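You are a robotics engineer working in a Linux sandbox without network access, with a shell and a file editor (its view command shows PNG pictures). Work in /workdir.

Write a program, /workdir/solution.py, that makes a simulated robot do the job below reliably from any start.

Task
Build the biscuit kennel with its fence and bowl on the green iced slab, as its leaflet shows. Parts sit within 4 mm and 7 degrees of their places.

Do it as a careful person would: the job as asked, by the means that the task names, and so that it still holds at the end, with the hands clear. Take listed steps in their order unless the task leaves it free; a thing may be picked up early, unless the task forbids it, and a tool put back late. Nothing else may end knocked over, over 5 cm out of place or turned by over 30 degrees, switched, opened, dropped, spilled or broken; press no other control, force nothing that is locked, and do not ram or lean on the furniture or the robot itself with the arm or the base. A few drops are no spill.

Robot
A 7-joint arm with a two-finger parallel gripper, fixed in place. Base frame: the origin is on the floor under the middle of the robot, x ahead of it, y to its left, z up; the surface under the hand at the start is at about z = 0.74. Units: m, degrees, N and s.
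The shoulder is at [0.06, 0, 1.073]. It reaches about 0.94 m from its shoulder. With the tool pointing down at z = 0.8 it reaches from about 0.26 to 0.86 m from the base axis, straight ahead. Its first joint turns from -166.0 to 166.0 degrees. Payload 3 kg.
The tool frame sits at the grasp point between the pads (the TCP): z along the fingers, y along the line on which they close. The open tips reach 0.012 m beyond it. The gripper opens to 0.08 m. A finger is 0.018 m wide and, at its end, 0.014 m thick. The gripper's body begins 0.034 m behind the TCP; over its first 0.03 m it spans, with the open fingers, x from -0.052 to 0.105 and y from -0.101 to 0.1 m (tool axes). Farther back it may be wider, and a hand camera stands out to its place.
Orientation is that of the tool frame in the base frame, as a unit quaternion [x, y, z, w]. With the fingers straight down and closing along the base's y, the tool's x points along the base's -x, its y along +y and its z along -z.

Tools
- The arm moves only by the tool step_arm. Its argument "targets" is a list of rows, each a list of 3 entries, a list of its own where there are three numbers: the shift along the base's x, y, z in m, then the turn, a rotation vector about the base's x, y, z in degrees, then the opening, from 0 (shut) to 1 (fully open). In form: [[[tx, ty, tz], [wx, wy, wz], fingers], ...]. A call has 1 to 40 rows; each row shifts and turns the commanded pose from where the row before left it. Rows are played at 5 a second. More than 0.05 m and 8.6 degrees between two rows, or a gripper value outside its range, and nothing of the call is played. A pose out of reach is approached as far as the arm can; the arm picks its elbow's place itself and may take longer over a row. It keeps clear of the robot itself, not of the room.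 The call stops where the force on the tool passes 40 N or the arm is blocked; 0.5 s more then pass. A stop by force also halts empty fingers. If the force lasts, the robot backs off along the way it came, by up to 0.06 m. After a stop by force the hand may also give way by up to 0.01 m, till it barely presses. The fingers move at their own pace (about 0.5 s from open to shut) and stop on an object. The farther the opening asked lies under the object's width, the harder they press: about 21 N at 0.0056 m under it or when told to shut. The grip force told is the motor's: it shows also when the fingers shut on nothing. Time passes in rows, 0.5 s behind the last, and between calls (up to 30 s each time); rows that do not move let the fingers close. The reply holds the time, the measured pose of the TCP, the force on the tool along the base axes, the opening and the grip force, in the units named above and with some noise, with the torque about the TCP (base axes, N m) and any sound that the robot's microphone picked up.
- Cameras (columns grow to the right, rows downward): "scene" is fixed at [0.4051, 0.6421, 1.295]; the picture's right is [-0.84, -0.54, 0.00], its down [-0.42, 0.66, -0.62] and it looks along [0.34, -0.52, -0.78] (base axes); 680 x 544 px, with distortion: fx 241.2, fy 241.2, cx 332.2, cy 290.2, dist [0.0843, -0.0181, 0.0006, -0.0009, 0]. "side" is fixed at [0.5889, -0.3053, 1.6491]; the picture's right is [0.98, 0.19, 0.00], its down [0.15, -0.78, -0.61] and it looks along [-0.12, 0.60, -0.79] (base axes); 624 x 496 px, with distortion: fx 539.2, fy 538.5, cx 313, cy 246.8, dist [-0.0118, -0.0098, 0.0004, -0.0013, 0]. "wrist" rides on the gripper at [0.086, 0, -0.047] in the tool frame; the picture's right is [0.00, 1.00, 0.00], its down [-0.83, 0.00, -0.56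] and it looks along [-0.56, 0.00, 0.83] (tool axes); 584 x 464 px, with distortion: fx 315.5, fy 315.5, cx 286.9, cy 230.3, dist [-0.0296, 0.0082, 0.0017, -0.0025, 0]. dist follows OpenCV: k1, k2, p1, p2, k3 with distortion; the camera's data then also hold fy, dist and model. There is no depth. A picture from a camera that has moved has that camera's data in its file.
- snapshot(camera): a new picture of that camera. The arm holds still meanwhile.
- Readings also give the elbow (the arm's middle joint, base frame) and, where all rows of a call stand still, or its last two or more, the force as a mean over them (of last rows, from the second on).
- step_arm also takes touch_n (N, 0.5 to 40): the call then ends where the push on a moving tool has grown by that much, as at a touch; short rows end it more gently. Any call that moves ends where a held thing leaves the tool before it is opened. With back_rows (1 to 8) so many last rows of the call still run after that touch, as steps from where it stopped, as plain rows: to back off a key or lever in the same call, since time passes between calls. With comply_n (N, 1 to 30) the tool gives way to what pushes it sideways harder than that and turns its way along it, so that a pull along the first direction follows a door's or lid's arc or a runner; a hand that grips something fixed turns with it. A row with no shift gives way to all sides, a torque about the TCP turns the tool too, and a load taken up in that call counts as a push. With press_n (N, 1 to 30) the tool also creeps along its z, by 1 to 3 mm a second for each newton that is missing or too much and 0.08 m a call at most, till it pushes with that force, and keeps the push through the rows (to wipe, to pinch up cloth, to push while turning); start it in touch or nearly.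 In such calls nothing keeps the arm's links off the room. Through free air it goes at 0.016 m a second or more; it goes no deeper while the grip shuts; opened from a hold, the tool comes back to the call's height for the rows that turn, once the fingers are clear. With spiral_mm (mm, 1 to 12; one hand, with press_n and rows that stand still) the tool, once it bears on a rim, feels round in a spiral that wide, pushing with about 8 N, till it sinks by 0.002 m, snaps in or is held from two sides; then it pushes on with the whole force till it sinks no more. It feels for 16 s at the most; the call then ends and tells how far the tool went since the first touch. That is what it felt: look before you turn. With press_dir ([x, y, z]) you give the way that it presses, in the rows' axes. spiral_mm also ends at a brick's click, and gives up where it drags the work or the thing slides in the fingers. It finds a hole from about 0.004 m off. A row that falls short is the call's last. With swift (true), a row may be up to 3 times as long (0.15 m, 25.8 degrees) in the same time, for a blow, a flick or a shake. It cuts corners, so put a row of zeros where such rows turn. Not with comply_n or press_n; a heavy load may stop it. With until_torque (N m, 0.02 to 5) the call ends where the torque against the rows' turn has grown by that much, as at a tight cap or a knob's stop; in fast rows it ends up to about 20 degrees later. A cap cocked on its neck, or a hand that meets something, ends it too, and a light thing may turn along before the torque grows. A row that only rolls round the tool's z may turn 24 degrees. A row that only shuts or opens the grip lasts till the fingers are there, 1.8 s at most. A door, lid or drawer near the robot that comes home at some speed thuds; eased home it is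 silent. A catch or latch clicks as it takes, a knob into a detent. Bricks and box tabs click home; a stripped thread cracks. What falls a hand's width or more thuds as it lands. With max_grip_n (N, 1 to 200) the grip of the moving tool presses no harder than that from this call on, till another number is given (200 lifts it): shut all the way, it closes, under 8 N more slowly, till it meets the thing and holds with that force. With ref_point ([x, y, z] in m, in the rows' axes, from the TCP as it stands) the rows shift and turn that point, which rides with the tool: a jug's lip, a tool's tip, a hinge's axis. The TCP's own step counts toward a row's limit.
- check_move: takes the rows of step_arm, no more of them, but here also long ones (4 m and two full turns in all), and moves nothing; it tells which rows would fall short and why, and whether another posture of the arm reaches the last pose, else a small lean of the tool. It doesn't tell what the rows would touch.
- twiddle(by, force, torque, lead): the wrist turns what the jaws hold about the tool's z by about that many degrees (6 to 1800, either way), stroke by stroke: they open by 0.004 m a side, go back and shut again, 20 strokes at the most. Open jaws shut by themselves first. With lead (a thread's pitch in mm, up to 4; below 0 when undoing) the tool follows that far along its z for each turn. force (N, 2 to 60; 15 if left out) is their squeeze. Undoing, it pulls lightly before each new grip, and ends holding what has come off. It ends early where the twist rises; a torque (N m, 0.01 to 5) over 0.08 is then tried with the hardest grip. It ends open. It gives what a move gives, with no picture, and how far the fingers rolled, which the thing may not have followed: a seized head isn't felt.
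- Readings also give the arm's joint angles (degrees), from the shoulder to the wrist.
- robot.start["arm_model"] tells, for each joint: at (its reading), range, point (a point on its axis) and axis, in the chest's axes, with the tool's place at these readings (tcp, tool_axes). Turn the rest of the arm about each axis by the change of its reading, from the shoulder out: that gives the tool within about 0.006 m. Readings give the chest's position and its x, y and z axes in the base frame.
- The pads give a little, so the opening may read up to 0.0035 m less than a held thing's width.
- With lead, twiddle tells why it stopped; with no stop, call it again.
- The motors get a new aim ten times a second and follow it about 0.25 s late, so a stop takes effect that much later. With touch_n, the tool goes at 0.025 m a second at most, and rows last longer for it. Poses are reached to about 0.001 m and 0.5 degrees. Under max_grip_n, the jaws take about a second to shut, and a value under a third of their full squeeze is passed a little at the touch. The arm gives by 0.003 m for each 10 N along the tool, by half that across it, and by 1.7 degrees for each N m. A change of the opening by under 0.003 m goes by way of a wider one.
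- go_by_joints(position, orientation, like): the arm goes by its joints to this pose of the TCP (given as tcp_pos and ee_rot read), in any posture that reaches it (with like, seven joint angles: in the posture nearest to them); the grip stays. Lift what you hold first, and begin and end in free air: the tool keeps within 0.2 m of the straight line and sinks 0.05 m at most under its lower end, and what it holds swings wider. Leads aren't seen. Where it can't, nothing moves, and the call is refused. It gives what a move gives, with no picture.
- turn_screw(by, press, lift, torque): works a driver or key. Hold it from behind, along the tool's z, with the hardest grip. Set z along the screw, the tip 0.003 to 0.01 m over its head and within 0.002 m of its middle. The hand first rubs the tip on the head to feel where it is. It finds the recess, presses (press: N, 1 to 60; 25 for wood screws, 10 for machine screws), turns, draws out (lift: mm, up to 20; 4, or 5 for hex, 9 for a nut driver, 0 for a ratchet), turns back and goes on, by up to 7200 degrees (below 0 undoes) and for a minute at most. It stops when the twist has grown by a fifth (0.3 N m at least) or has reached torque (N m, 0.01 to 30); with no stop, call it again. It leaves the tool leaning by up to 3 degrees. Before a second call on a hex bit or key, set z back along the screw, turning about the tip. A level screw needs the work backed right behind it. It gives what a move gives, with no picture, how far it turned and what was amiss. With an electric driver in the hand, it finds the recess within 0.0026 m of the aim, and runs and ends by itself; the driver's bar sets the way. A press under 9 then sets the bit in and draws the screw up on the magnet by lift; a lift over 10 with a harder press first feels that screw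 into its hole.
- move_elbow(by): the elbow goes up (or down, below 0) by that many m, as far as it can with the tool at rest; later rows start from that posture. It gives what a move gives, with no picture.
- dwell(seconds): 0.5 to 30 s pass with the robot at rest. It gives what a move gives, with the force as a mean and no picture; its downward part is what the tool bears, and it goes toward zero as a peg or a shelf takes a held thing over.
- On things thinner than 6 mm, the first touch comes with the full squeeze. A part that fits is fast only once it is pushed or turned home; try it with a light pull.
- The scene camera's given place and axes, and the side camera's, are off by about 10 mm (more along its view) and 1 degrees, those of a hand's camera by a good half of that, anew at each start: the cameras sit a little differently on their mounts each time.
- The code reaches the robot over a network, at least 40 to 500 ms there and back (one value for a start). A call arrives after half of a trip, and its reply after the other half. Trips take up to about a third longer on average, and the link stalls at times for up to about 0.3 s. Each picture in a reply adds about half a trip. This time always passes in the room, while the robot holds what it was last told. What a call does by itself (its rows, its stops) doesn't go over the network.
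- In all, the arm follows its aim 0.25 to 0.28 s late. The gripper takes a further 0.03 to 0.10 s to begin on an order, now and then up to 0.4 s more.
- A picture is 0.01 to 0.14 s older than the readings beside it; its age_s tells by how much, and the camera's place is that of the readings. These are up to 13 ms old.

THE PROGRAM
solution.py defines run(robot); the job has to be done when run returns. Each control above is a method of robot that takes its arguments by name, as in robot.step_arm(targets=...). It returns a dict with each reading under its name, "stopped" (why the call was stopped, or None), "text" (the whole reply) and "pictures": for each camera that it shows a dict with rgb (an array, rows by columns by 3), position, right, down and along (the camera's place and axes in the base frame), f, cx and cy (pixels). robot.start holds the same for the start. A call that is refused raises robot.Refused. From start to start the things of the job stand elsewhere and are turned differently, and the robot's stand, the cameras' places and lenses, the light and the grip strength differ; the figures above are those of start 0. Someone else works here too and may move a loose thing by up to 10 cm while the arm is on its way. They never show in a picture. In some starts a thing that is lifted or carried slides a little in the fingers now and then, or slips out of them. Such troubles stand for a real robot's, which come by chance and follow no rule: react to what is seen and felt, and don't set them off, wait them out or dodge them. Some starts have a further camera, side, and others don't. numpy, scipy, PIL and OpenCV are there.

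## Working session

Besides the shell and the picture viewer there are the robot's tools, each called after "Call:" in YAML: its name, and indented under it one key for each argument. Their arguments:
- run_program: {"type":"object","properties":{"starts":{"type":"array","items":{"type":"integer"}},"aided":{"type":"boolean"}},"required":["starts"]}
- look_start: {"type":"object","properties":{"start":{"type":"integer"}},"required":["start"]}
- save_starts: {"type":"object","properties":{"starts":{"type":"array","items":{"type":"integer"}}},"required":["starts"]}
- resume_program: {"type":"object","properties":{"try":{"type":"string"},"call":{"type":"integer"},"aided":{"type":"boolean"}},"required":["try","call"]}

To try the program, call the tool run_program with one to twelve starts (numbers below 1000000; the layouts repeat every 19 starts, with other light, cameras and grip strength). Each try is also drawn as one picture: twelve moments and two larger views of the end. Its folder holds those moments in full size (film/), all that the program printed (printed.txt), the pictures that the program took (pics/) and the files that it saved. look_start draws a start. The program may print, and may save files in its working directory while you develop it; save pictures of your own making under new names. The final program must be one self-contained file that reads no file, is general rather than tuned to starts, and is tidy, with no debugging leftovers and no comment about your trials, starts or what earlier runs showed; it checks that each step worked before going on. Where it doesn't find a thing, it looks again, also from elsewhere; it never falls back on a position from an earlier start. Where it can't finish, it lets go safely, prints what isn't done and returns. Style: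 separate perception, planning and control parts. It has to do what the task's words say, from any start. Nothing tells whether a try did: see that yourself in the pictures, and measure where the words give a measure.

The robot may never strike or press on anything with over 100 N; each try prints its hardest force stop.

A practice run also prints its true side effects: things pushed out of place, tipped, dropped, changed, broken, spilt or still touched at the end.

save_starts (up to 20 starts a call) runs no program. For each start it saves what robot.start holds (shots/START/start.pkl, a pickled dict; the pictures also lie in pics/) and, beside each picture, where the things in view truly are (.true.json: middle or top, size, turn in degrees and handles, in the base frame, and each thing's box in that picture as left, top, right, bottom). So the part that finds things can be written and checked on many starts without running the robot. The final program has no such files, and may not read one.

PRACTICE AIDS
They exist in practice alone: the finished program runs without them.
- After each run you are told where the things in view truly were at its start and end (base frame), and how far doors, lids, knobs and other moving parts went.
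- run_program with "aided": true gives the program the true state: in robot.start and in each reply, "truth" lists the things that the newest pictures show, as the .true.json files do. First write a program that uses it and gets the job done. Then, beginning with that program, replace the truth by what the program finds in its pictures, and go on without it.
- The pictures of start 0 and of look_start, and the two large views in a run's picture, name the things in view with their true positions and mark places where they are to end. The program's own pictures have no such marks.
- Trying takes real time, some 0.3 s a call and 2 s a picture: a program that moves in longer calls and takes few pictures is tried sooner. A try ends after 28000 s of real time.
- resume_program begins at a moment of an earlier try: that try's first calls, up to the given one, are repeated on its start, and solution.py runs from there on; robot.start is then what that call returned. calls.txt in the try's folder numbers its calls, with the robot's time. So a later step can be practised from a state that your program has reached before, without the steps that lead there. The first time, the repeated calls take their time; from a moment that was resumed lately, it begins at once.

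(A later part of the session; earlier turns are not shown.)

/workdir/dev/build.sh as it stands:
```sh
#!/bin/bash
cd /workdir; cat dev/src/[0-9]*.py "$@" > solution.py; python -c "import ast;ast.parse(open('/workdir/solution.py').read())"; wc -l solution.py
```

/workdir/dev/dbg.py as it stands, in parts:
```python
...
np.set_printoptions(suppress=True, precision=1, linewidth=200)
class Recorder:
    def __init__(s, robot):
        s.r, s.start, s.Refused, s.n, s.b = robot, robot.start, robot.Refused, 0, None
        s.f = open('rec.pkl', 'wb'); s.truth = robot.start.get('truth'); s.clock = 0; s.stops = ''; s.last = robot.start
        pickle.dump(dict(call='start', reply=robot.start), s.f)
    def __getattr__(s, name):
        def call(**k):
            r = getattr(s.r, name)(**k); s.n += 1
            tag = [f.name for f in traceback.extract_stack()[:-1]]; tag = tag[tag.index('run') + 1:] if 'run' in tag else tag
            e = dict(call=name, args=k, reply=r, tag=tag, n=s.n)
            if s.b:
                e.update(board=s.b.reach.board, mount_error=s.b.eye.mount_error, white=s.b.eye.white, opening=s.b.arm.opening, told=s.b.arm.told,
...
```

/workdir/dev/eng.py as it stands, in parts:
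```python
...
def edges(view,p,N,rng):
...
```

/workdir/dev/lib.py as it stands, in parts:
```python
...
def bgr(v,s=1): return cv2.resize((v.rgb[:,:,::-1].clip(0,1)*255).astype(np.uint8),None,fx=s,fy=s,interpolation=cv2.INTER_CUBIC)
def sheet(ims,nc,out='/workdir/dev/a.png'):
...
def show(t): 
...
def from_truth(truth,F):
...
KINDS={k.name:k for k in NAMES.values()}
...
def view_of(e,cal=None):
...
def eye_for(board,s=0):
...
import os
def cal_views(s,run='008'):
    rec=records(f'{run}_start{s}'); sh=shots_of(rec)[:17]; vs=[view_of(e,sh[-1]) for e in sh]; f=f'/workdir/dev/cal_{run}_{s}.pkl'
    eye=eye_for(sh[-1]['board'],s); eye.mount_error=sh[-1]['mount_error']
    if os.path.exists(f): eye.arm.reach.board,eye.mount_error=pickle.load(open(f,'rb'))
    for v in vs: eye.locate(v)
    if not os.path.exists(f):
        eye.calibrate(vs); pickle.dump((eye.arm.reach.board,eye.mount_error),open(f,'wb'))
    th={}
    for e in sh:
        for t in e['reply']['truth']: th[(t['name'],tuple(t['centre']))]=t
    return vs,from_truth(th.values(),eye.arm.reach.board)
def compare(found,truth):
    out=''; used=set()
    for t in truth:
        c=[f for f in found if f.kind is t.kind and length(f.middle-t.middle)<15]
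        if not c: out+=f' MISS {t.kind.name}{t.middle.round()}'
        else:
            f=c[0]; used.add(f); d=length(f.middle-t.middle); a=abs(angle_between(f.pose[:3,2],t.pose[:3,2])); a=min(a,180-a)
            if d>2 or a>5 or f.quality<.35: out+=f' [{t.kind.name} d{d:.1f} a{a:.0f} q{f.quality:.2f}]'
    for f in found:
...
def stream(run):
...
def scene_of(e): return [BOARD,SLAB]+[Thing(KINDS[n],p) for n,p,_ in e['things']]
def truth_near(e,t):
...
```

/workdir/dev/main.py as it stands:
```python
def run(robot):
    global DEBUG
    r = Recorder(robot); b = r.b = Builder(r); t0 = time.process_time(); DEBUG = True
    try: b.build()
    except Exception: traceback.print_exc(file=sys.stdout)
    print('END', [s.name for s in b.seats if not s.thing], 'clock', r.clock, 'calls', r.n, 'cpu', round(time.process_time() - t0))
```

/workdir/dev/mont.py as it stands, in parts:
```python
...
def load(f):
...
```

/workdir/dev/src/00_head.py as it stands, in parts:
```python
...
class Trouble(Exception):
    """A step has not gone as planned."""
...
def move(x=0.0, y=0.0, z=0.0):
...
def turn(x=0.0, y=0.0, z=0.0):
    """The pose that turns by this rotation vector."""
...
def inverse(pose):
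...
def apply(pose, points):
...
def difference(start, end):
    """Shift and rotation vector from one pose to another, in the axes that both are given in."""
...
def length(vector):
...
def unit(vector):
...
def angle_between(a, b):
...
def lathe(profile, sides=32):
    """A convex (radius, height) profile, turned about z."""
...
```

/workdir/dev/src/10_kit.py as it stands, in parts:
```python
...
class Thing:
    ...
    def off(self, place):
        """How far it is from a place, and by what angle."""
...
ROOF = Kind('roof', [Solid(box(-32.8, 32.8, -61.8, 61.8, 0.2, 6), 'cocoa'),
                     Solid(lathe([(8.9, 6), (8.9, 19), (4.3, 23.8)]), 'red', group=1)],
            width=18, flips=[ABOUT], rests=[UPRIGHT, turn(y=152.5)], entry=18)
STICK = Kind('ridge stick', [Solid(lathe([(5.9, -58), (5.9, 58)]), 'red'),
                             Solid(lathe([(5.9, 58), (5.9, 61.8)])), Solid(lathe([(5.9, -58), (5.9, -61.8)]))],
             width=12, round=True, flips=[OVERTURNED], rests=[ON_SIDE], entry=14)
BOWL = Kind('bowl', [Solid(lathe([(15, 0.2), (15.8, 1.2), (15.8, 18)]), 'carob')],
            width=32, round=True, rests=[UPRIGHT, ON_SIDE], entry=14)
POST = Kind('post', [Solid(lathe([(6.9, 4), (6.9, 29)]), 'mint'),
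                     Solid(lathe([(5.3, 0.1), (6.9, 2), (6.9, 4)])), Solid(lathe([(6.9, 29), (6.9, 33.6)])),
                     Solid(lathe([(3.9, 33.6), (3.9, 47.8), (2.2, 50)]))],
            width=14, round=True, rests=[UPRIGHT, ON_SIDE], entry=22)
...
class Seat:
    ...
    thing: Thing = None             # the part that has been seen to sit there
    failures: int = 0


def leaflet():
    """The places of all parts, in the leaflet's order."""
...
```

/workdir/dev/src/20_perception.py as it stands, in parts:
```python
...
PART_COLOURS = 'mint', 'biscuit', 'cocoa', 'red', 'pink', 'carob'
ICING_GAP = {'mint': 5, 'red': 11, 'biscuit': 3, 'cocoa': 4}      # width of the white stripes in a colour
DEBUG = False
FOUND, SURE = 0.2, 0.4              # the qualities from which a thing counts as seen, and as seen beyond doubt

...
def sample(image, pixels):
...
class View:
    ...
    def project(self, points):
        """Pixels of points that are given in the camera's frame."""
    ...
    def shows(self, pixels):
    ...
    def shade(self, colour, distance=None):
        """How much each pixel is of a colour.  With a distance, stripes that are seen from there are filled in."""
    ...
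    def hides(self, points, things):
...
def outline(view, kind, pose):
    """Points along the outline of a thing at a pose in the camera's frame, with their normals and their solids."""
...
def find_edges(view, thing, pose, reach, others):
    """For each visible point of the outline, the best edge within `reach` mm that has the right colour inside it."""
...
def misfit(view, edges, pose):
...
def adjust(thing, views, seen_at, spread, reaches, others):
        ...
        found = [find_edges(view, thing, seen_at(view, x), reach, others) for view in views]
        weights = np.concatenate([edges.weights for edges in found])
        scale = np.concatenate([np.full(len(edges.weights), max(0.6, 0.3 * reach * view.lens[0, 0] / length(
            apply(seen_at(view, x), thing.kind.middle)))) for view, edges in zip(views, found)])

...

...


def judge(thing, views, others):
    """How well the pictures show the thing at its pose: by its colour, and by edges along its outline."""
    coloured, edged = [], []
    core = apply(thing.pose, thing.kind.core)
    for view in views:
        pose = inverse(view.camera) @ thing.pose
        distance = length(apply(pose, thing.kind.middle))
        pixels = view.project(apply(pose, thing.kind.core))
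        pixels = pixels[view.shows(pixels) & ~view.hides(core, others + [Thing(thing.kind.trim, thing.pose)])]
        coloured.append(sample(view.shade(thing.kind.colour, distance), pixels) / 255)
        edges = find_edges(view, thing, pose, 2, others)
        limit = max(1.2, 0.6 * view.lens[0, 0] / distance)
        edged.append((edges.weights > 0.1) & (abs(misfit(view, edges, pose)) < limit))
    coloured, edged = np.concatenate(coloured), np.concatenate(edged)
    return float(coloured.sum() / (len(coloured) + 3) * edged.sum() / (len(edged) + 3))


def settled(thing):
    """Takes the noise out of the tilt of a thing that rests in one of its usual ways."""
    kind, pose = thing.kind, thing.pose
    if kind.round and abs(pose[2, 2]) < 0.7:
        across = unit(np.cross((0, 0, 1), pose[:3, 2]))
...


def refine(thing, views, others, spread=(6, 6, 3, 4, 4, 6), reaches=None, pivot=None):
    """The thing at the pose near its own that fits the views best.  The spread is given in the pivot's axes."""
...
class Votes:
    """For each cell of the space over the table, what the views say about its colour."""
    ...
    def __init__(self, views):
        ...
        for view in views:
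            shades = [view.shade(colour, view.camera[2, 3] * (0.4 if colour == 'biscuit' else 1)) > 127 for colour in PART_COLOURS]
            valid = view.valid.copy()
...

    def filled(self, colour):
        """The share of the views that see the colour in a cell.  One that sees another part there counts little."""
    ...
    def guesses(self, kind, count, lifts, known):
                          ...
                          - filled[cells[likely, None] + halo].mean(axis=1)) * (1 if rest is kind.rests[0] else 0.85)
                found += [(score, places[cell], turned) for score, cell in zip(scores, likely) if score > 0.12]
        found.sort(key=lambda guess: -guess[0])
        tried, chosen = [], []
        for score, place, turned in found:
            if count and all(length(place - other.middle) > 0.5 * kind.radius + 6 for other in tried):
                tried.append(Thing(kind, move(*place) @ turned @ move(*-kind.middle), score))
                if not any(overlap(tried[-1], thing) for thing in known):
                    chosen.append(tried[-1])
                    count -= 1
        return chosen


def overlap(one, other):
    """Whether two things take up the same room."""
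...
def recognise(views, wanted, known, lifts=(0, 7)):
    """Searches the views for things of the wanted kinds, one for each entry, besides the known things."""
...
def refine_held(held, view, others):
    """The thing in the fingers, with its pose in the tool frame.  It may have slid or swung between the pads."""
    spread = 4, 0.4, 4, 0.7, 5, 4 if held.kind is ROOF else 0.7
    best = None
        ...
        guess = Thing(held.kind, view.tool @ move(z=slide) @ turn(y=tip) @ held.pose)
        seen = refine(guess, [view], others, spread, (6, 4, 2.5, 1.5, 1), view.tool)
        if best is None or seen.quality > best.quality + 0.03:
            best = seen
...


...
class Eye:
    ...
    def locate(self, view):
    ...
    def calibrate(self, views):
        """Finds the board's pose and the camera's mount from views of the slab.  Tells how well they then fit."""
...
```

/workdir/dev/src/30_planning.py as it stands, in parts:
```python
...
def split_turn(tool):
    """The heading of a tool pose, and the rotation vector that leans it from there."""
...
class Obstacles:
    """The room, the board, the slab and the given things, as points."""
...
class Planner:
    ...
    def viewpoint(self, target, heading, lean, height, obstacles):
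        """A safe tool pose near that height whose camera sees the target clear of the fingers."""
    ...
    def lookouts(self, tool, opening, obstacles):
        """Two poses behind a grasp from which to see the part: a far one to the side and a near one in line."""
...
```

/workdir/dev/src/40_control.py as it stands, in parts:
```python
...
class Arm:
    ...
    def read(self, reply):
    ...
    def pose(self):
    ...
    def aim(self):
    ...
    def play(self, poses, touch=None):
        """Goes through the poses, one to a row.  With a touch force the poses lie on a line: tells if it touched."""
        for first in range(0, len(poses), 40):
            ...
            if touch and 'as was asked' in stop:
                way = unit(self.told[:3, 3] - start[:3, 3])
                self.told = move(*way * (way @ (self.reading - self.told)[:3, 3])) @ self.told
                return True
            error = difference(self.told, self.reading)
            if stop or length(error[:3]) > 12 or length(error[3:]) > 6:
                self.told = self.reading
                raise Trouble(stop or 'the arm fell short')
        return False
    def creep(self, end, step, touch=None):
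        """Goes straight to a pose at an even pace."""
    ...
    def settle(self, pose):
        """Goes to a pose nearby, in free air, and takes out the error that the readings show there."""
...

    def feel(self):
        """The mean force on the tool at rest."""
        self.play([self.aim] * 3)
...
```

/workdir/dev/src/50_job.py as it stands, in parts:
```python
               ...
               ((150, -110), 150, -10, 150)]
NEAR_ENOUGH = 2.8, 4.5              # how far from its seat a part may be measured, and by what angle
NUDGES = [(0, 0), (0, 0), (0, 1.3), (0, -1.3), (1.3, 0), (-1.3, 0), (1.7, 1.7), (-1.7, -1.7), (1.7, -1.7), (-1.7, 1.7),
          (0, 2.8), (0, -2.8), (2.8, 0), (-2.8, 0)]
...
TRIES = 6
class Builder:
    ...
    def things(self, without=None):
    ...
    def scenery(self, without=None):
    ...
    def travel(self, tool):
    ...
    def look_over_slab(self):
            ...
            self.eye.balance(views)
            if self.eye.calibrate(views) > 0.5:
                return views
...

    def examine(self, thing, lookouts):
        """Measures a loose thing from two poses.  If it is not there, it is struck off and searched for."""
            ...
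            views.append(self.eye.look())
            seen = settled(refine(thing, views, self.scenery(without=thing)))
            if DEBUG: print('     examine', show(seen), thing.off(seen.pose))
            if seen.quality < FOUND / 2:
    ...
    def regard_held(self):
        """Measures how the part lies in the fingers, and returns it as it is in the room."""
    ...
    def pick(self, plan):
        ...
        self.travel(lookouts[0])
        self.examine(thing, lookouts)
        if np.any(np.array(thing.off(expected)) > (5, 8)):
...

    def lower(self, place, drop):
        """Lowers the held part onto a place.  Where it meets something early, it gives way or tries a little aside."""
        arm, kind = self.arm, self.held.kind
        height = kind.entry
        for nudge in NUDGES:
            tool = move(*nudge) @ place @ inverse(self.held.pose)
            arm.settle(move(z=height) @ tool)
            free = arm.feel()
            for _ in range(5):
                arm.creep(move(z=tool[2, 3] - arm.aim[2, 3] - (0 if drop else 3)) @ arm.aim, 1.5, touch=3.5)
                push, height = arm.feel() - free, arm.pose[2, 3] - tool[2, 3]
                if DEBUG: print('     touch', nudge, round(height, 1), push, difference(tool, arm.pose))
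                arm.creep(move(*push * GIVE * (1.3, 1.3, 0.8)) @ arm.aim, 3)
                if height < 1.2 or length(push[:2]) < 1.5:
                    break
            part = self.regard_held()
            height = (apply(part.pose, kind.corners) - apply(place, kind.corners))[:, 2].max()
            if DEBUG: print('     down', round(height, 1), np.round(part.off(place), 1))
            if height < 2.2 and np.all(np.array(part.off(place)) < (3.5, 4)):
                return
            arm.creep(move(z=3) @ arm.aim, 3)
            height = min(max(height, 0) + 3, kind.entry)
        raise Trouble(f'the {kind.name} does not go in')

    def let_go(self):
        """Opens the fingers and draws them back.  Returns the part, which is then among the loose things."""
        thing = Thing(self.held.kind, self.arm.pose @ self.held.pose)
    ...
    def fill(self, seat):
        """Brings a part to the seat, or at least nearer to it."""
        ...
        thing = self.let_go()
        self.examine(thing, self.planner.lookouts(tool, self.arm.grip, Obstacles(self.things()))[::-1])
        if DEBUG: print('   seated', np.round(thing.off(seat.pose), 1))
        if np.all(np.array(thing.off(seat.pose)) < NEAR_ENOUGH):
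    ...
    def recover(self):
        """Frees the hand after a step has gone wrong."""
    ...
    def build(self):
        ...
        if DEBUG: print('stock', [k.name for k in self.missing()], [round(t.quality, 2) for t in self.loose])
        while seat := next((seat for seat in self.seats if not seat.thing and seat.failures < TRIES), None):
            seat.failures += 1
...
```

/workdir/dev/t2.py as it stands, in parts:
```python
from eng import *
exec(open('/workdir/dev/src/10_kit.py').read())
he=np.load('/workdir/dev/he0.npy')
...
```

View /workdir/dev/a.png

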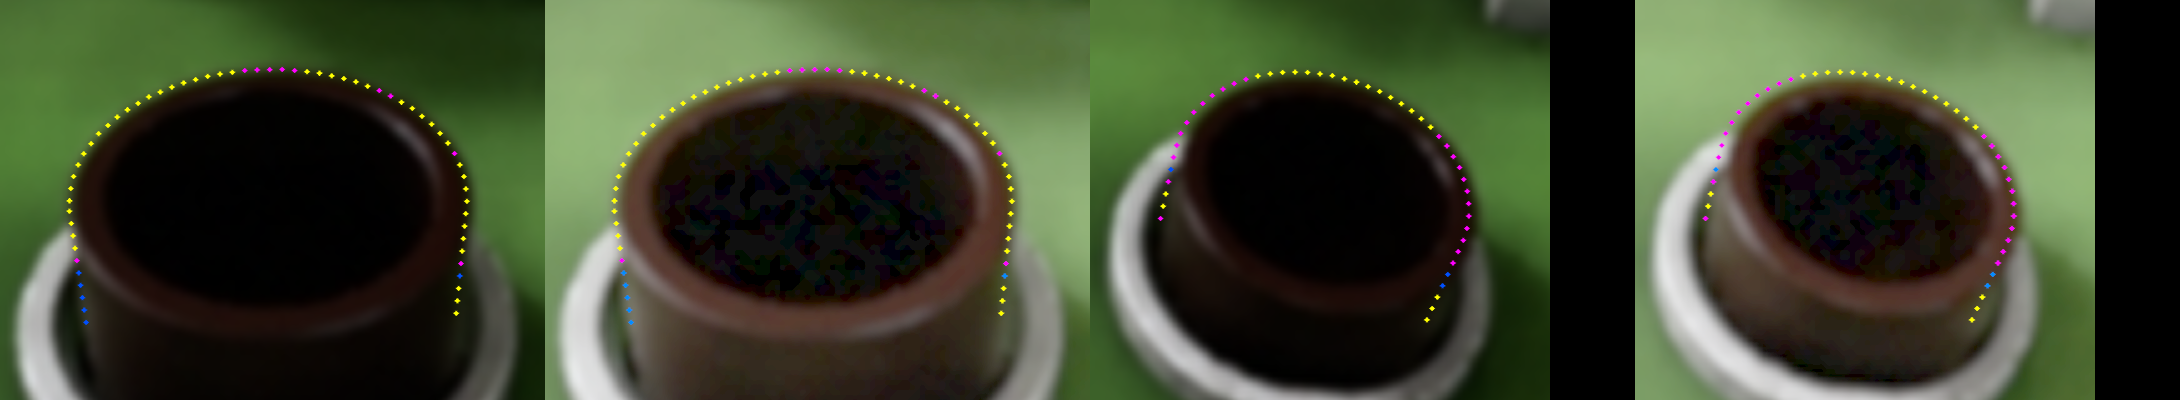

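```bash
cd /workdir/dev; python - <<'E'
p='src/20_perception.py'; s=open(p).read()
s=s.replace("""        weights = np.concatenate([edges.weights for edges in found])
""","""        weights = np.concatenate([edges.weights * 30 / (30 + edges.weights.sum()) for edges in found])
""")
s=s.replace("""    return float(coloured.sum() / (len(coloured) + 3) * edged.sum() / (len(edged) + 3))""",
"""    usual = 0.55 if thing.kind in (POST, STICK) else 0.8            # white stripes hardly show on the white board
    return float(coloured.sum() / (len(coloured) + 3) * edged.sum() / (len(edged) + 3) / usual)""")
s=s.replace("FOUND, SURE = 0.2, 0.4  ","FOUND, SURE = 0.35, 0.72")
s=s.replace("found += [(score, places[cell], turned) for score","found += [(score, places[cell], turned, rest) for score")
s=s.replace("""        for score, place, turned in found:
            if count and all(length(place - other.middle) > 0.5 * kind.radius + 6 for other in tried):
                tried.append(Thing(kind, move(*place) @ turned @ move(*-kind.middle), score))
                if not any(overlap(tried[-1], thing) for thing in known):
                    chosen.append(tried[-1])
                    count -= 1
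""","""        for score, place, turned, rest in found[:4000]:
            if len(chosen) < count and all(way is not rest or length(place - other) > 0.4 * kind.radius + 6
                                           for other, way in tried):
                tried.append((place, rest))
                guess = Thing(kind, move(*place) @ turned @ move(*-kind.middle), score)
                chosen += [guess] * (not any(overlap(guess, thing) for thing in known))
""")
s=s.replace("spread = 4, 0.4, 4, 0.7, 5, 4 if held.kind is ROOF else 0.7","spread = 3 if held.kind is STICK else 0.4, 0.3, 1.5, 0.3, 1.5, 2 if held.kind is ROOF else 0.3")
open(p,'w').write(s)
p='src/10_kit.py'; s=open(p).read()
s=s.replace("lathe([(15, 0.2), (15.8, 1.2), (15.8, 18)])","lathe([(14.8, 0.2), (15.8, 1.2), (15.8, 17), (14.8, 18)])")
s=s.replace("    failures: int = 0\n","")
open(p,'w').write(s)
p='src/40_control.py'; s=open(p).read()
s=s.replace("""                way = unit(self.told[:3, 3] - start[:3, 3])
                self.told = move(*way * (way @ (self.reading - self.told)[:3, 3])) @ self.told
""","""                self.told = self.reading
""").replace("With a touch force the poses lie on a line: tells if it touched.","With a touch force it stops at a touch, and tells if it did.")
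s=s[:s.index("\n    def feel(self)")]
open(p,'w').write(s)
p='src/50_job.py'; s=open(p).read()
a=s.index('NUDGES = '); b=s.index('TRIES = ')
s=s[:a]+'''# Shifts to try where a part does not go in: along the camera's line of sight, where it is least sure, and across it.
NUDGES = [(0, 0), (0, 0), (2, 0), (-2, 0), (0, 1.5), (0, -1.5), (4, 0), (-4, 0), (2.5, 2), (-2.5, -2), (2.5, -2),
          (-2.5, 2), (6, 0), (-6, 0), (0, 3), (0, -3)]
'''+s[b:]
s=s.replace("NEAR_ENOUGH = 2.8, 4.5 ","NEAR_ENOUGH = 3.0, 5.0 ")
a=s.index('    def lower('); b=s.index('    def let_go')
s=s[:a]+'''    def lower(self, place, drop):
        """Lowers the held part onto a place.  Where it meets something too early, it tries a little to the side."""
        arm, kind = self.arm, self.held.kind
        height = kind.entry
        for number, nudge in enumerate(NUDGES):
            tool = place @ inverse(self.held.pose)
            tool = move(*apply(turn(z=split_turn(tool)[0]), (*nudge, 0))) @ tool
            arm.settle(move(z=height) @ tool)
            for touch in (3.5, 6, 6, 6):
                arm.creep(move(z=tool[2, 3] - arm.aim[2, 3] - (0 if drop else 4)) @ arm.aim, 1.5, touch)
                before, height = height, arm.pose[2, 3] - tool[2, 3]
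                if DEBUG: print('     touch', nudge, round(height, 1), difference(tool, arm.pose))
                if height < 1.8:
                    return
                if height > before - 0.8:
                    break
            if number % 4 == 0:
                part = self.regard_held()
                height = (apply(part.pose, kind.corners) - apply(place, kind.corners))[:, 2].max()
                if height < 1.8:
                    return
            arm.creep(move(z=3) @ arm.aim, 3)
            height += 3
        raise Trouble(f'the {kind.name} does not go in')

'''+s[b:]
s=s.replace("def examine(self, thing, lookouts):","def examine(self, thing, lookouts, spread):").replace("seen = settled(refine(thing, views, self.scenery(without=thing)))","seen = settled(refine(thing, views, self.scenery(without=thing), spread))")
s=s.replace("self.examine(thing, lookouts)","self.examine(thing, lookouts, (4, 4, 2, 3, 3, 4))")
s=s.replace("""        self.examine(thing, self.planner.lookouts(tool, self.arm.grip, Obstacles(self.things()))[::-1])
""","""        thing.pose = move(z=-seat.drop) @ plan.place
        self.examine(thing, self.planner.lookouts(tool, self.arm.grip, Obstacles(self.things()))[::-1], (2, 2, 1, 2, 2, 2))
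""")
s=s.replace("print('     examine', show(seen), thing.off(seen.pose))","print('     examine', show(seen), np.round(thing.off(seen.pose), 1))")
s=s.replace("self.eye.calibrate(views) > 0.5","self.eye.calibrate(views) > 0.6")
a=s.index('        while seat := next(')
s=s[:a]+'''        for seat in self.seats:
            for _ in range(TRIES):
                try:
                    self.fill(seat)
                except Trouble as trouble:
                    print(f'{seat.name}: {trouble}')
                    self.recover()
                if seat.thing:
                    break
            else:
                break
        self.travel(self.planner.viewpoint(np.array([0, 50, 0]), 90, 0, 280, Obstacles(self.things())))
'''
open(p,'w').write(s)
p='dbg.py'; s=open(p).read()
s=s.replace("            r = getattr(s.r, name)(**k); s.n += 1","            if s.clock > LIMIT: raise SystemError('dev time limit')\n            r = getattr(s.r, name)(**k); s.n += 1").replace("class Recorder:","LIMIT = 1150\nclass Recorder:")
open(p,'w').write(s)
p='lib.py'; s=open(p).read()
a=s.index('def cal_views'); b=s.index('def compare')
s=s[:a]+'''def cal_views(s,run='008'):
    sh=[]
    for e in stream(f'{run}_start{s}'):
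        if e['call']=='snapshot': sh.append(e)
        if len(sh)==(17 if run=='008' else 24): break
    vs=[view_of(e,sh[-1]) for e in sh]; f=f'/workdir/dev/cal_{run}_{s}.pkl'
    eye=eye_for(sh[-1]['board'],s); eye.mount_error=sh[-1]['mount_error']
    if os.path.exists(f): eye.arm.reach.board,eye.mount_error=pickle.load(open(f,'rb'))
    for v in vs: eye.locate(v)
    if not os.path.exists(f):
        eye.calibrate(vs); pickle.dump((eye.arm.reach.board,eye.mount_error),open(f,'wb'))
    th={}
    for e in sh:
        for t in e['reply']['truth']: th[(t['name'],tuple(t['centre']))]=t
    return vs,from_truth(th.values(),eye.arm.reach.board)
'''+s[b:]
s=s.replace("f.quality<.35","f.quality<.6")
open(p,'w').write(s)
E
cat > t12.py <<'E'
from lib import *
import lib
lib.DEBUG=2*(len(sys.argv)==3)
for s in map(int,sys.argv[2:]):
    vs,tr=cal_views(s,sys.argv[1]); t0=time.time()
    f=recognise(vs,[q.kind for q in leaflet()],[])
    print(s,len(tr),round(time.time()-t0),compare(f,tr),flush=True)
E
cat > t18.py <<'E'
from lib import *
for i,e in enumerate(pickle.load(open('/workdir/dev/held9.pkl','rb'))):
    if i%2==0:
        v=view_of(e); h=Thing(KINDS[e['held'][0]],e['held'][1]); s=refine_held(h,v,scene_of(e)); a=Thing(h.kind,v.tool@h.pose); b=Thing(h.kind,v.tool@s.pose); t=truth_near(e,b); R=v.tool[:3,:3]
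        print(i,e['n'],h.kind.name,'prior-true',(a.middle-t.middle)@R,'fit-true',(b.middle-t.middle)@R,'tilt',t.tilt,round(angle_between(b.pose[:3,2],(0,0,1)),1),round(s.quality,2))
E
python t18.py > /tmp/o2 & python t12.py 009 38 | cut -c1-150 | head -40; wait; cat /tmp/o2
```

```text
    0.68 rail          at [269.9 -80.1  10.9] yaw -0.2 z [-0.  0.  1.] q 1.08 True
    0.67 rail          at [ 269.6 -135.1   10.9] yaw -0.1 z [0. 0. 1.] q 0.99 True
    0.63 doorway gable at [-270.1   40.3   -0.3] yaw 179.9 z [-0. -0.  1.] q 0.92 True
    0.58 bowl          at [ -62.6 -159.     0.6] yaw -0.6 z [0. 0. 1.] q 1.00 True
    0.58 closed gable  at [-270.1  115.4   -0.2] yaw -0.0 z [ 0. -0.  1.] q 0.84 True
    0.57 post          at [ 103.7 -137.1    0.1] yaw -0.2 z [-0. -0.  1.] q 0.89 True
    0.52 side wall     at [-270.1 -109.7   -0.2] yaw 179.9 z [ 0. -0.  1.] q 0.76 True
    0.51 post          at [  51.7 -176.4   -8.8] yaw -0.1 z [0. 0. 1.] q 0.83 True
    0.5 side wall     at [-270.1  -34.7   -0.1] yaw 179.8 z [ 0. -0.  1.] q 0.71 True
    0.49 ridge stick   at [273.4 -25.6  14. ] yaw -0.1 z [ 1. -0.  0.] q 0.83 True
    0.47 post          at [ -15.5 -188.8   -9.1] yaw 0.3 z [ 0. -0.  1.] q 0.73 True
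    0.45 post          at [-120.1 -174.1   -8.5] yaw -0.4 z [-0. -0.  1.] q 0.83 True
    0.36 side wall     at [-303.8  -34.6   -0.5] yaw 179.7 z [0. 0. 1.] q 0.28 True
    0.35 side wall     at [-237.5  -39.    -0. ] yaw 0.0 z [0.   0.07 1.  ] q 0.43 True
    0.35 roof          at [215.   85.    0.2] yaw 0.0 z [0. 0. 1.] q 0.78 True
    0.3 roof          at [332.7  80.6  24.1] yaw 92.3 z [-0.01 -0.43 -0.9 ] q 0.25 True
    0.26 roof          at [335.8 109.4  -1.4] yaw 118.5 z [0. 0. 1.] q 0.13 True
    0.25 roof          at [300.2  86.9  30.7] yaw 70.4 z [-0.1  -0.42 -0.9 ] q 0.10 True
    0.22 roof          at [370.5  94.4  23.8] yaw 78.3 z [-0.09 -0.45 -0.89] q 0.07 True
    0.22 roof          at [195.6  80.6  21.1] yaw 0.0 z [-0.42 -0.   -0.91] q 0.20 True
    0.71 side wall     at [-270.1  -34.7   -0.1] yaw 179.9 z [ 0. -0.  1.] q 0.71 True
    0.25 roof          at [332.5  80.6  24.2] yaw 92.3 z [-0.01 -0.43 -0.9 ] q 0.25 True
    0.2 roof          at [195.6  80.7  21.1] yaw -0.0 z [-0.42 -0.   -0.91] q 0.20 True
    0.13 roof          at [334.1 102.7   0.1] yaw 112.3 z [ 0. -0.  1.] q 0.21 True
38 14 16  MISS roof[334. 103.  12.] [ridge stick d3.4 a0 q0.83]
0 93 closed gable prior-true [ 0.01 -1.06 -0.33] fit-true [-0.04 -0.73 -0.28] tilt 0 0.0 1.09
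2 118 doorway gable prior-true [-0.24 -1.32 -0.36] fit-true [-18.16  -0.77  -0.98] tilt 0 35.1 0.18
4 162 side wall prior-true [ 0.2  -0.52 -0.74] fit-true [ 0.12 -0.03 -0.54] tilt 0 0.2 1.06
6 186 side wall prior-true [-0.78 -0.04 -0.16] fit-true [-0.85  0.19 -0.58] tilt 0 0.3 1.14
8 212 roof prior-true [-0.88  0.33 -0.44] fit-true [-1.06  0.29  0.73] tilt 35 34.6 0.64
10 243 ridge stick prior-true [-1.87  0.05  0.01] fit-true [ 0.45  0.06 -1.01] tilt 90 90.7 0.97
12 571 bowl prior-true [ 1.36 -0.   -0.81] fit-true [ 1.27  0.18 -1.  ] tilt 0 0.2 0.64
14 595 post prior-true [ 0.09 -0.62 -0.21] fit-true [ 1.91 -0.21 -0.83] tilt 0 10.2 0.51
16 749 post prior-true [-0.43  0.58 -1.1 ] fit-true [-0.28  0.51 -0.87] tilt 0 0.7 1.15
18 899 post prior-true [ 0.27  0.41 -0.78] fit-true [ 0.47  0.58 -0.85] tilt 0 0.9 0.82
20 1063 post prior-true [-0.65 -0.43 -1.25] fit-true [-0.53 -0.19 -0.96] tilt 0 0.6 0.56
22 1118 rail prior-true [ 0.55  0.32 -0.76] fit-true [ 0.23  0.23 -0.1 ] tilt 0 0.2 0.81
24 1144 rail prior-true [-0.14  0.98  0.01] fit-true [-0.41  0.81  0.22] tilt 1 0.2 0.72
```

```bash
cd /workdir/dev; python - <<'E'
p='src/20_perception.py'; s=open(p).read()
a=s.index('def judge'); b=s.index('def settled')
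s=s[:a]+'''def judge(thing, views, others):
    """How well the pictures show the thing at its pose: by its colour, and by edges along all sides of its outline."""
    coloured, edged, counts = [], [], []
    core = apply(thing.pose, thing.kind.core)
    for view in views:
        pose = inverse(view.camera) @ thing.pose
        distance = length(apply(pose, thing.kind.middle))
        pixels = view.project(apply(pose, thing.kind.core))
        pixels = pixels[view.shows(pixels) & ~view.hides(core, others + [Thing(thing.kind.trim, thing.pose)])]
        coloured.append(sample(view.shade(thing.kind.colour, distance), pixels) / 255)
        edges = find_edges(view, thing, pose, 2, others)
        limit = max(1.2, 0.6 * view.lens[0, 0] / distance)
        met = edges.normals[(edges.weights > 0.1) & (abs(misfit(view, edges, pose)) < limit)]
        edged.append(np.trace(np.linalg.solve(edges.normals.T @ edges.normals + np.eye(2), met.T @ met)) / 2)
        counts.append(len(edges.weights) + 0.01)
    coloured = np.concatenate(coloured)
    usual = 0.5 if thing.kind in (POST, STICK) else 0.75            # white stripes hardly show on the white board
    return float(coloured.sum() / (len(coloured) + 3) * np.average(edged, weights=counts) / usual)


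'''+s[b:]
s=s.replace("spread = 3 if held.kind is STICK else 0.4, 0.3, 1.5, 0.3, 1.5, 2 if held.kind is ROOF else 0.3","spread = 3 if held.kind is STICK else 0.4, 1, 1.5, 0.7, 1.5, 2 if held.kind is ROOF else 0.7")
s=s.replace("seen.quality > best.quality + 0.03","seen.quality > best.quality + 0.15").replace("(6, 4, 2.5, 1.5, 1), view.tool)","(5, 3, 3, 2, 1.5, 1), view.tool)")
open(p,'w').write(s)
E
python t18.py; cat > t20.py <<'E'
from lib import *
vs,tr=cal_views(38,'009'); ims=[]
for i in (7,8,9,10):
    v=vs[i]; c=v.shade('cocoa',v.camera[2,3]); ims+=[bgr(v)[::-1,::-1],np.dstack([c]*3)[::-1,::-1]]
V=Votes(vs); f=V.filled('cocoa')
ims+=[cv2.resize((f[z][::-1,180:]*255).astype(np.uint8),None,fx=3,fy=3,interpolation=0)[...,None].repeat(3,2) for z in (2,4,6,9)]
sheet([cv2.resize(i,None,fx=.75,fy=.75,interpolation=cv2.INTER_AREA) for i in ims],4)
E
python t20.py
```

```text
0 93 closed gable prior-true [ 0.01 -1.06 -0.33] fit-true [-0.06 -0.73 -0.22] tilt 0 0.1 1.05
2 118 doorway gable prior-true [-0.24 -1.32 -0.36] fit-true [-0.18 -0.18 -0.35] tilt 0 0.2 1.09
4 162 side wall prior-true [ 0.2  -0.52 -0.74] fit-true [ 0.06  0.12 -0.3 ] tilt 0 0.1 0.85
6 186 side wall prior-true [-0.78 -0.04 -0.16] fit-true [-0.84  0.29 -0.46] tilt 0 0.3 1.15
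8 212 roof prior-true [-0.88  0.33 -0.44] fit-true [-1.04  0.29  0.67] tilt 35 34.7 0.68
10 243 ridge stick prior-true [-1.87  0.05  0.01] fit-true [ 0.42  0.04 -0.98] tilt 90 90.7 1.18
12 571 bowl prior-true [ 1.36 -0.   -0.81] fit-true [ 1.22  0.35 -0.93] tilt 0 0.3 0.75
14 595 post prior-true [ 0.09 -0.62 -0.21] fit-true [ 0.14  0.27 -0.75] tilt 0 0.3 0.81
16 749 post prior-true [-0.43  0.58 -1.1 ] fit-true [-0.28  0.52 -0.93] tilt 0 0.6 1.09
18 899 post prior-true [ 0.27  0.41 -0.78] fit-true [ 0.43  0.69 -0.83] tilt 0 0.8 0.75
20 1063 post prior-true [-0.65 -0.43 -1.25] fit-true [-0.56  0.42 -1.06] tilt 0 0.4 0.84
22 1118 rail prior-true [ 0.55  0.32 -0.76] fit-true [ 0.42  0.51 -0.24] tilt 0 0.4 0.75
24 1144 rail prior-true [-0.14  0.98  0.01] fit-true [-0.4   0.52  0.36] tilt 1 0.4 0.93
```

View /workdir/dev/a.png

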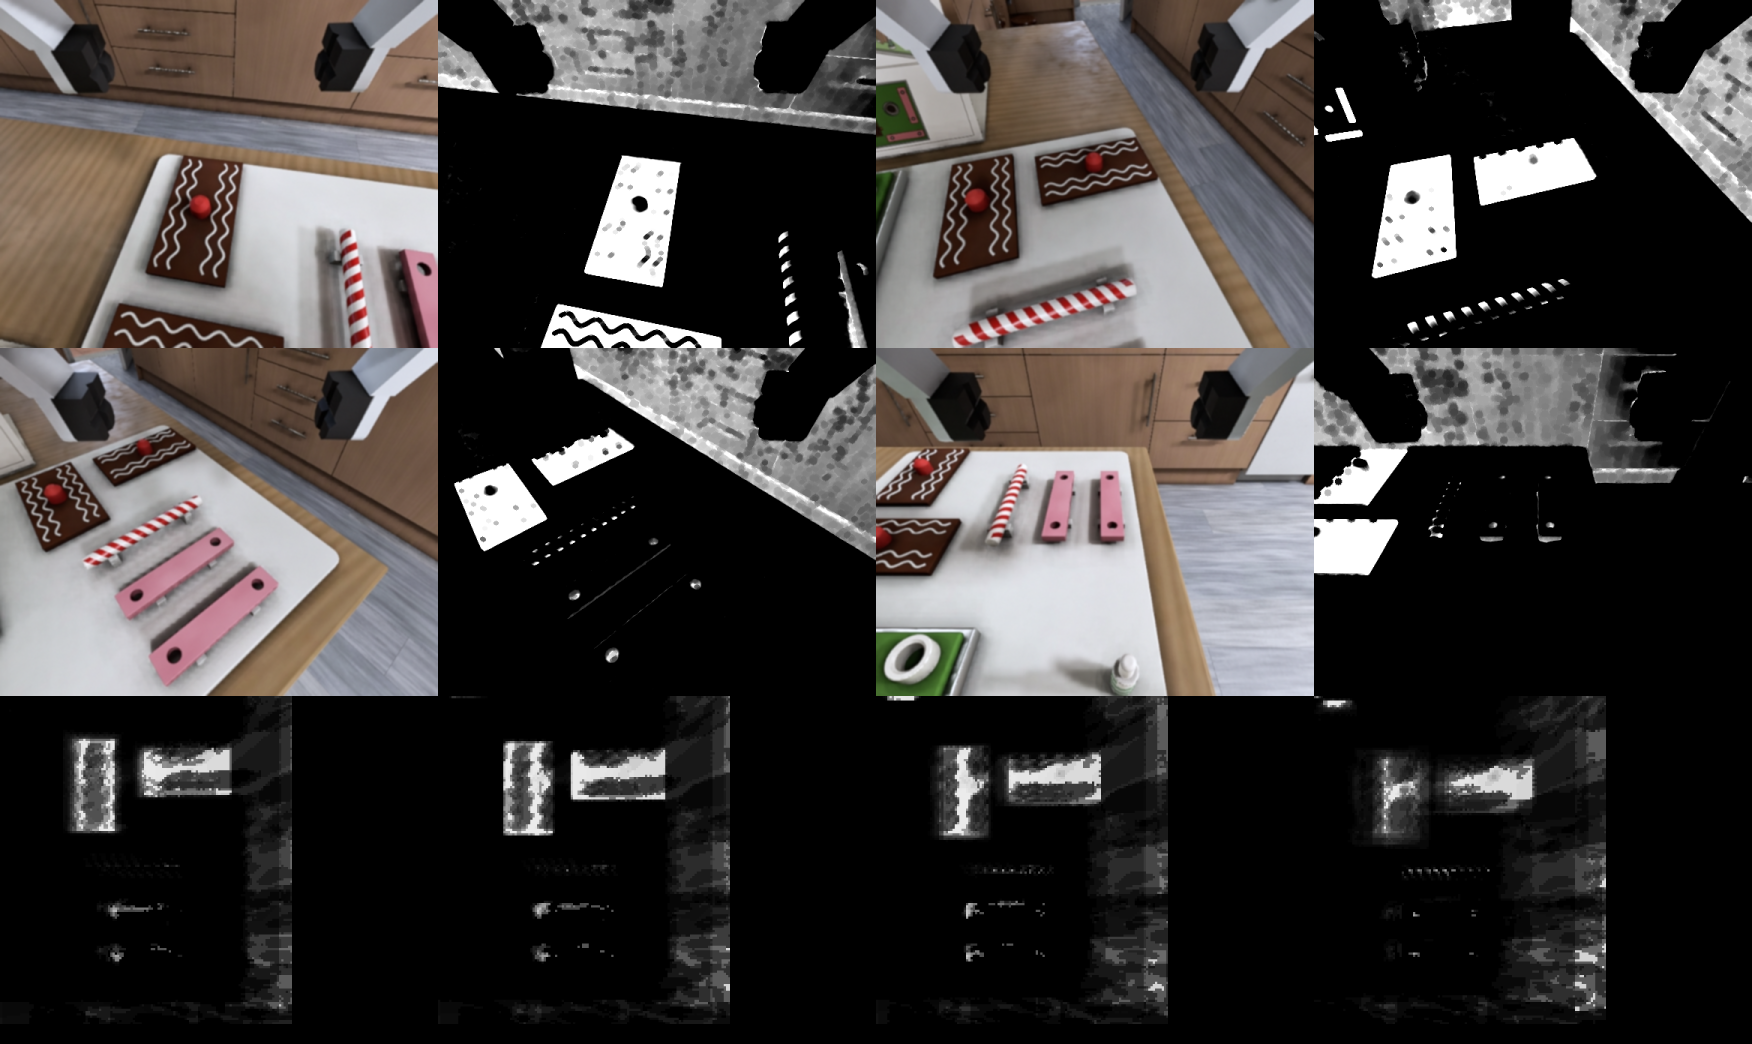

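```bash
cd /workdir/dev; python - <<'E'
p='src/20_perception.py'; s=open(p).read()
s=s.replace("(0.4 if colour == 'biscuit' else 1)","(0.5 if colour in ('biscuit', 'cocoa') else 1)").replace("'biscuit': 3, 'cocoa': 4}","'biscuit': 4, 'cocoa': 6}")
open(p,'w').write(s)
E
(python t12.py 009 38 38 | head -1; python t12.py 008 28 29 37) > /tmp/o1 & python t12.py 008 23 30 35 21 > /tmp/o2; wait; cat /tmp/o1 /tmp/o2; ./build.sh dev/dbg.py dev/main.py
```

```text
38 14 16  [ridge stick d3.4 a0 q0.53]
28 14 20  [post d2.4 a0 q0.51]
29 14 20  MISS post[ -87. -188.   16.]
37 14 13  [post d9.9 a0 q1.03]
23 14 18  [ridge stick d2.9 a0 q0.42]
30 14 22  MISS ridge stick[270. -25.  14.] MISS post[-219.   67.   25.] [bowl d3.0 a0 q0.59]
35 14 21  [ridge stick d4.7 a0 q0.69] MISS post[-294.  -76.   25.]
21 14 17  [ridge stick d3.6 a0 q0.69]
1406 solution.py
Traceback (most recent call last):
  File "/workdir/dev/t12.py", line 7, in <module>
    print(s,len(tr),round(time.time()-t0),compare(f,tr),flush=True)
    ~~~~~^^^^^^^^^^^^^^^^^^^^^^^^^^^^^^^^^^^^^^^^^^^^^^^^^^^^^^^^^^
BrokenPipeError: [Errno 32] Broken pipe
Exception ignored on flushing sys.stdout:
BrokenPipeError: [Errno 32] Broken pipe
```

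```bash
cd /workdir/dev; python - <<'E'
p='src/20_perception.py'; s=open(p).read()
s=s.replace("usual = 0.5 if thing.kind in (POST, STICK) else 0.75            # white","usual = {POST: 0.5, STICK: 0.4}.get(thing.kind, 0.75)           # white")
open(p,'w').write(s)
E
cat > main.py <<'E'
def run(robot):
    global DEBUG, print
    r = Recorder(robot); b = r.b = Builder(r); t0 = time.process_time(); DEBUG = True; log = open('log.txt', 'w'); real = print
    def print(*a): real(f'[{r.n}]', *a, file=log, flush=True)
    try: b.build()
    except Exception: traceback.print_exc(file=log)
    out = 'END', [s.name for s in b.seats if not s.thing][:1], 'clock', r.clock, 'calls', r.n, 'cpu', round(time.process_time() - t0)
    print(*out); print = real
E
./build.sh dev/dbg.py dev/main.py
```

```text
1408 solution.py
```

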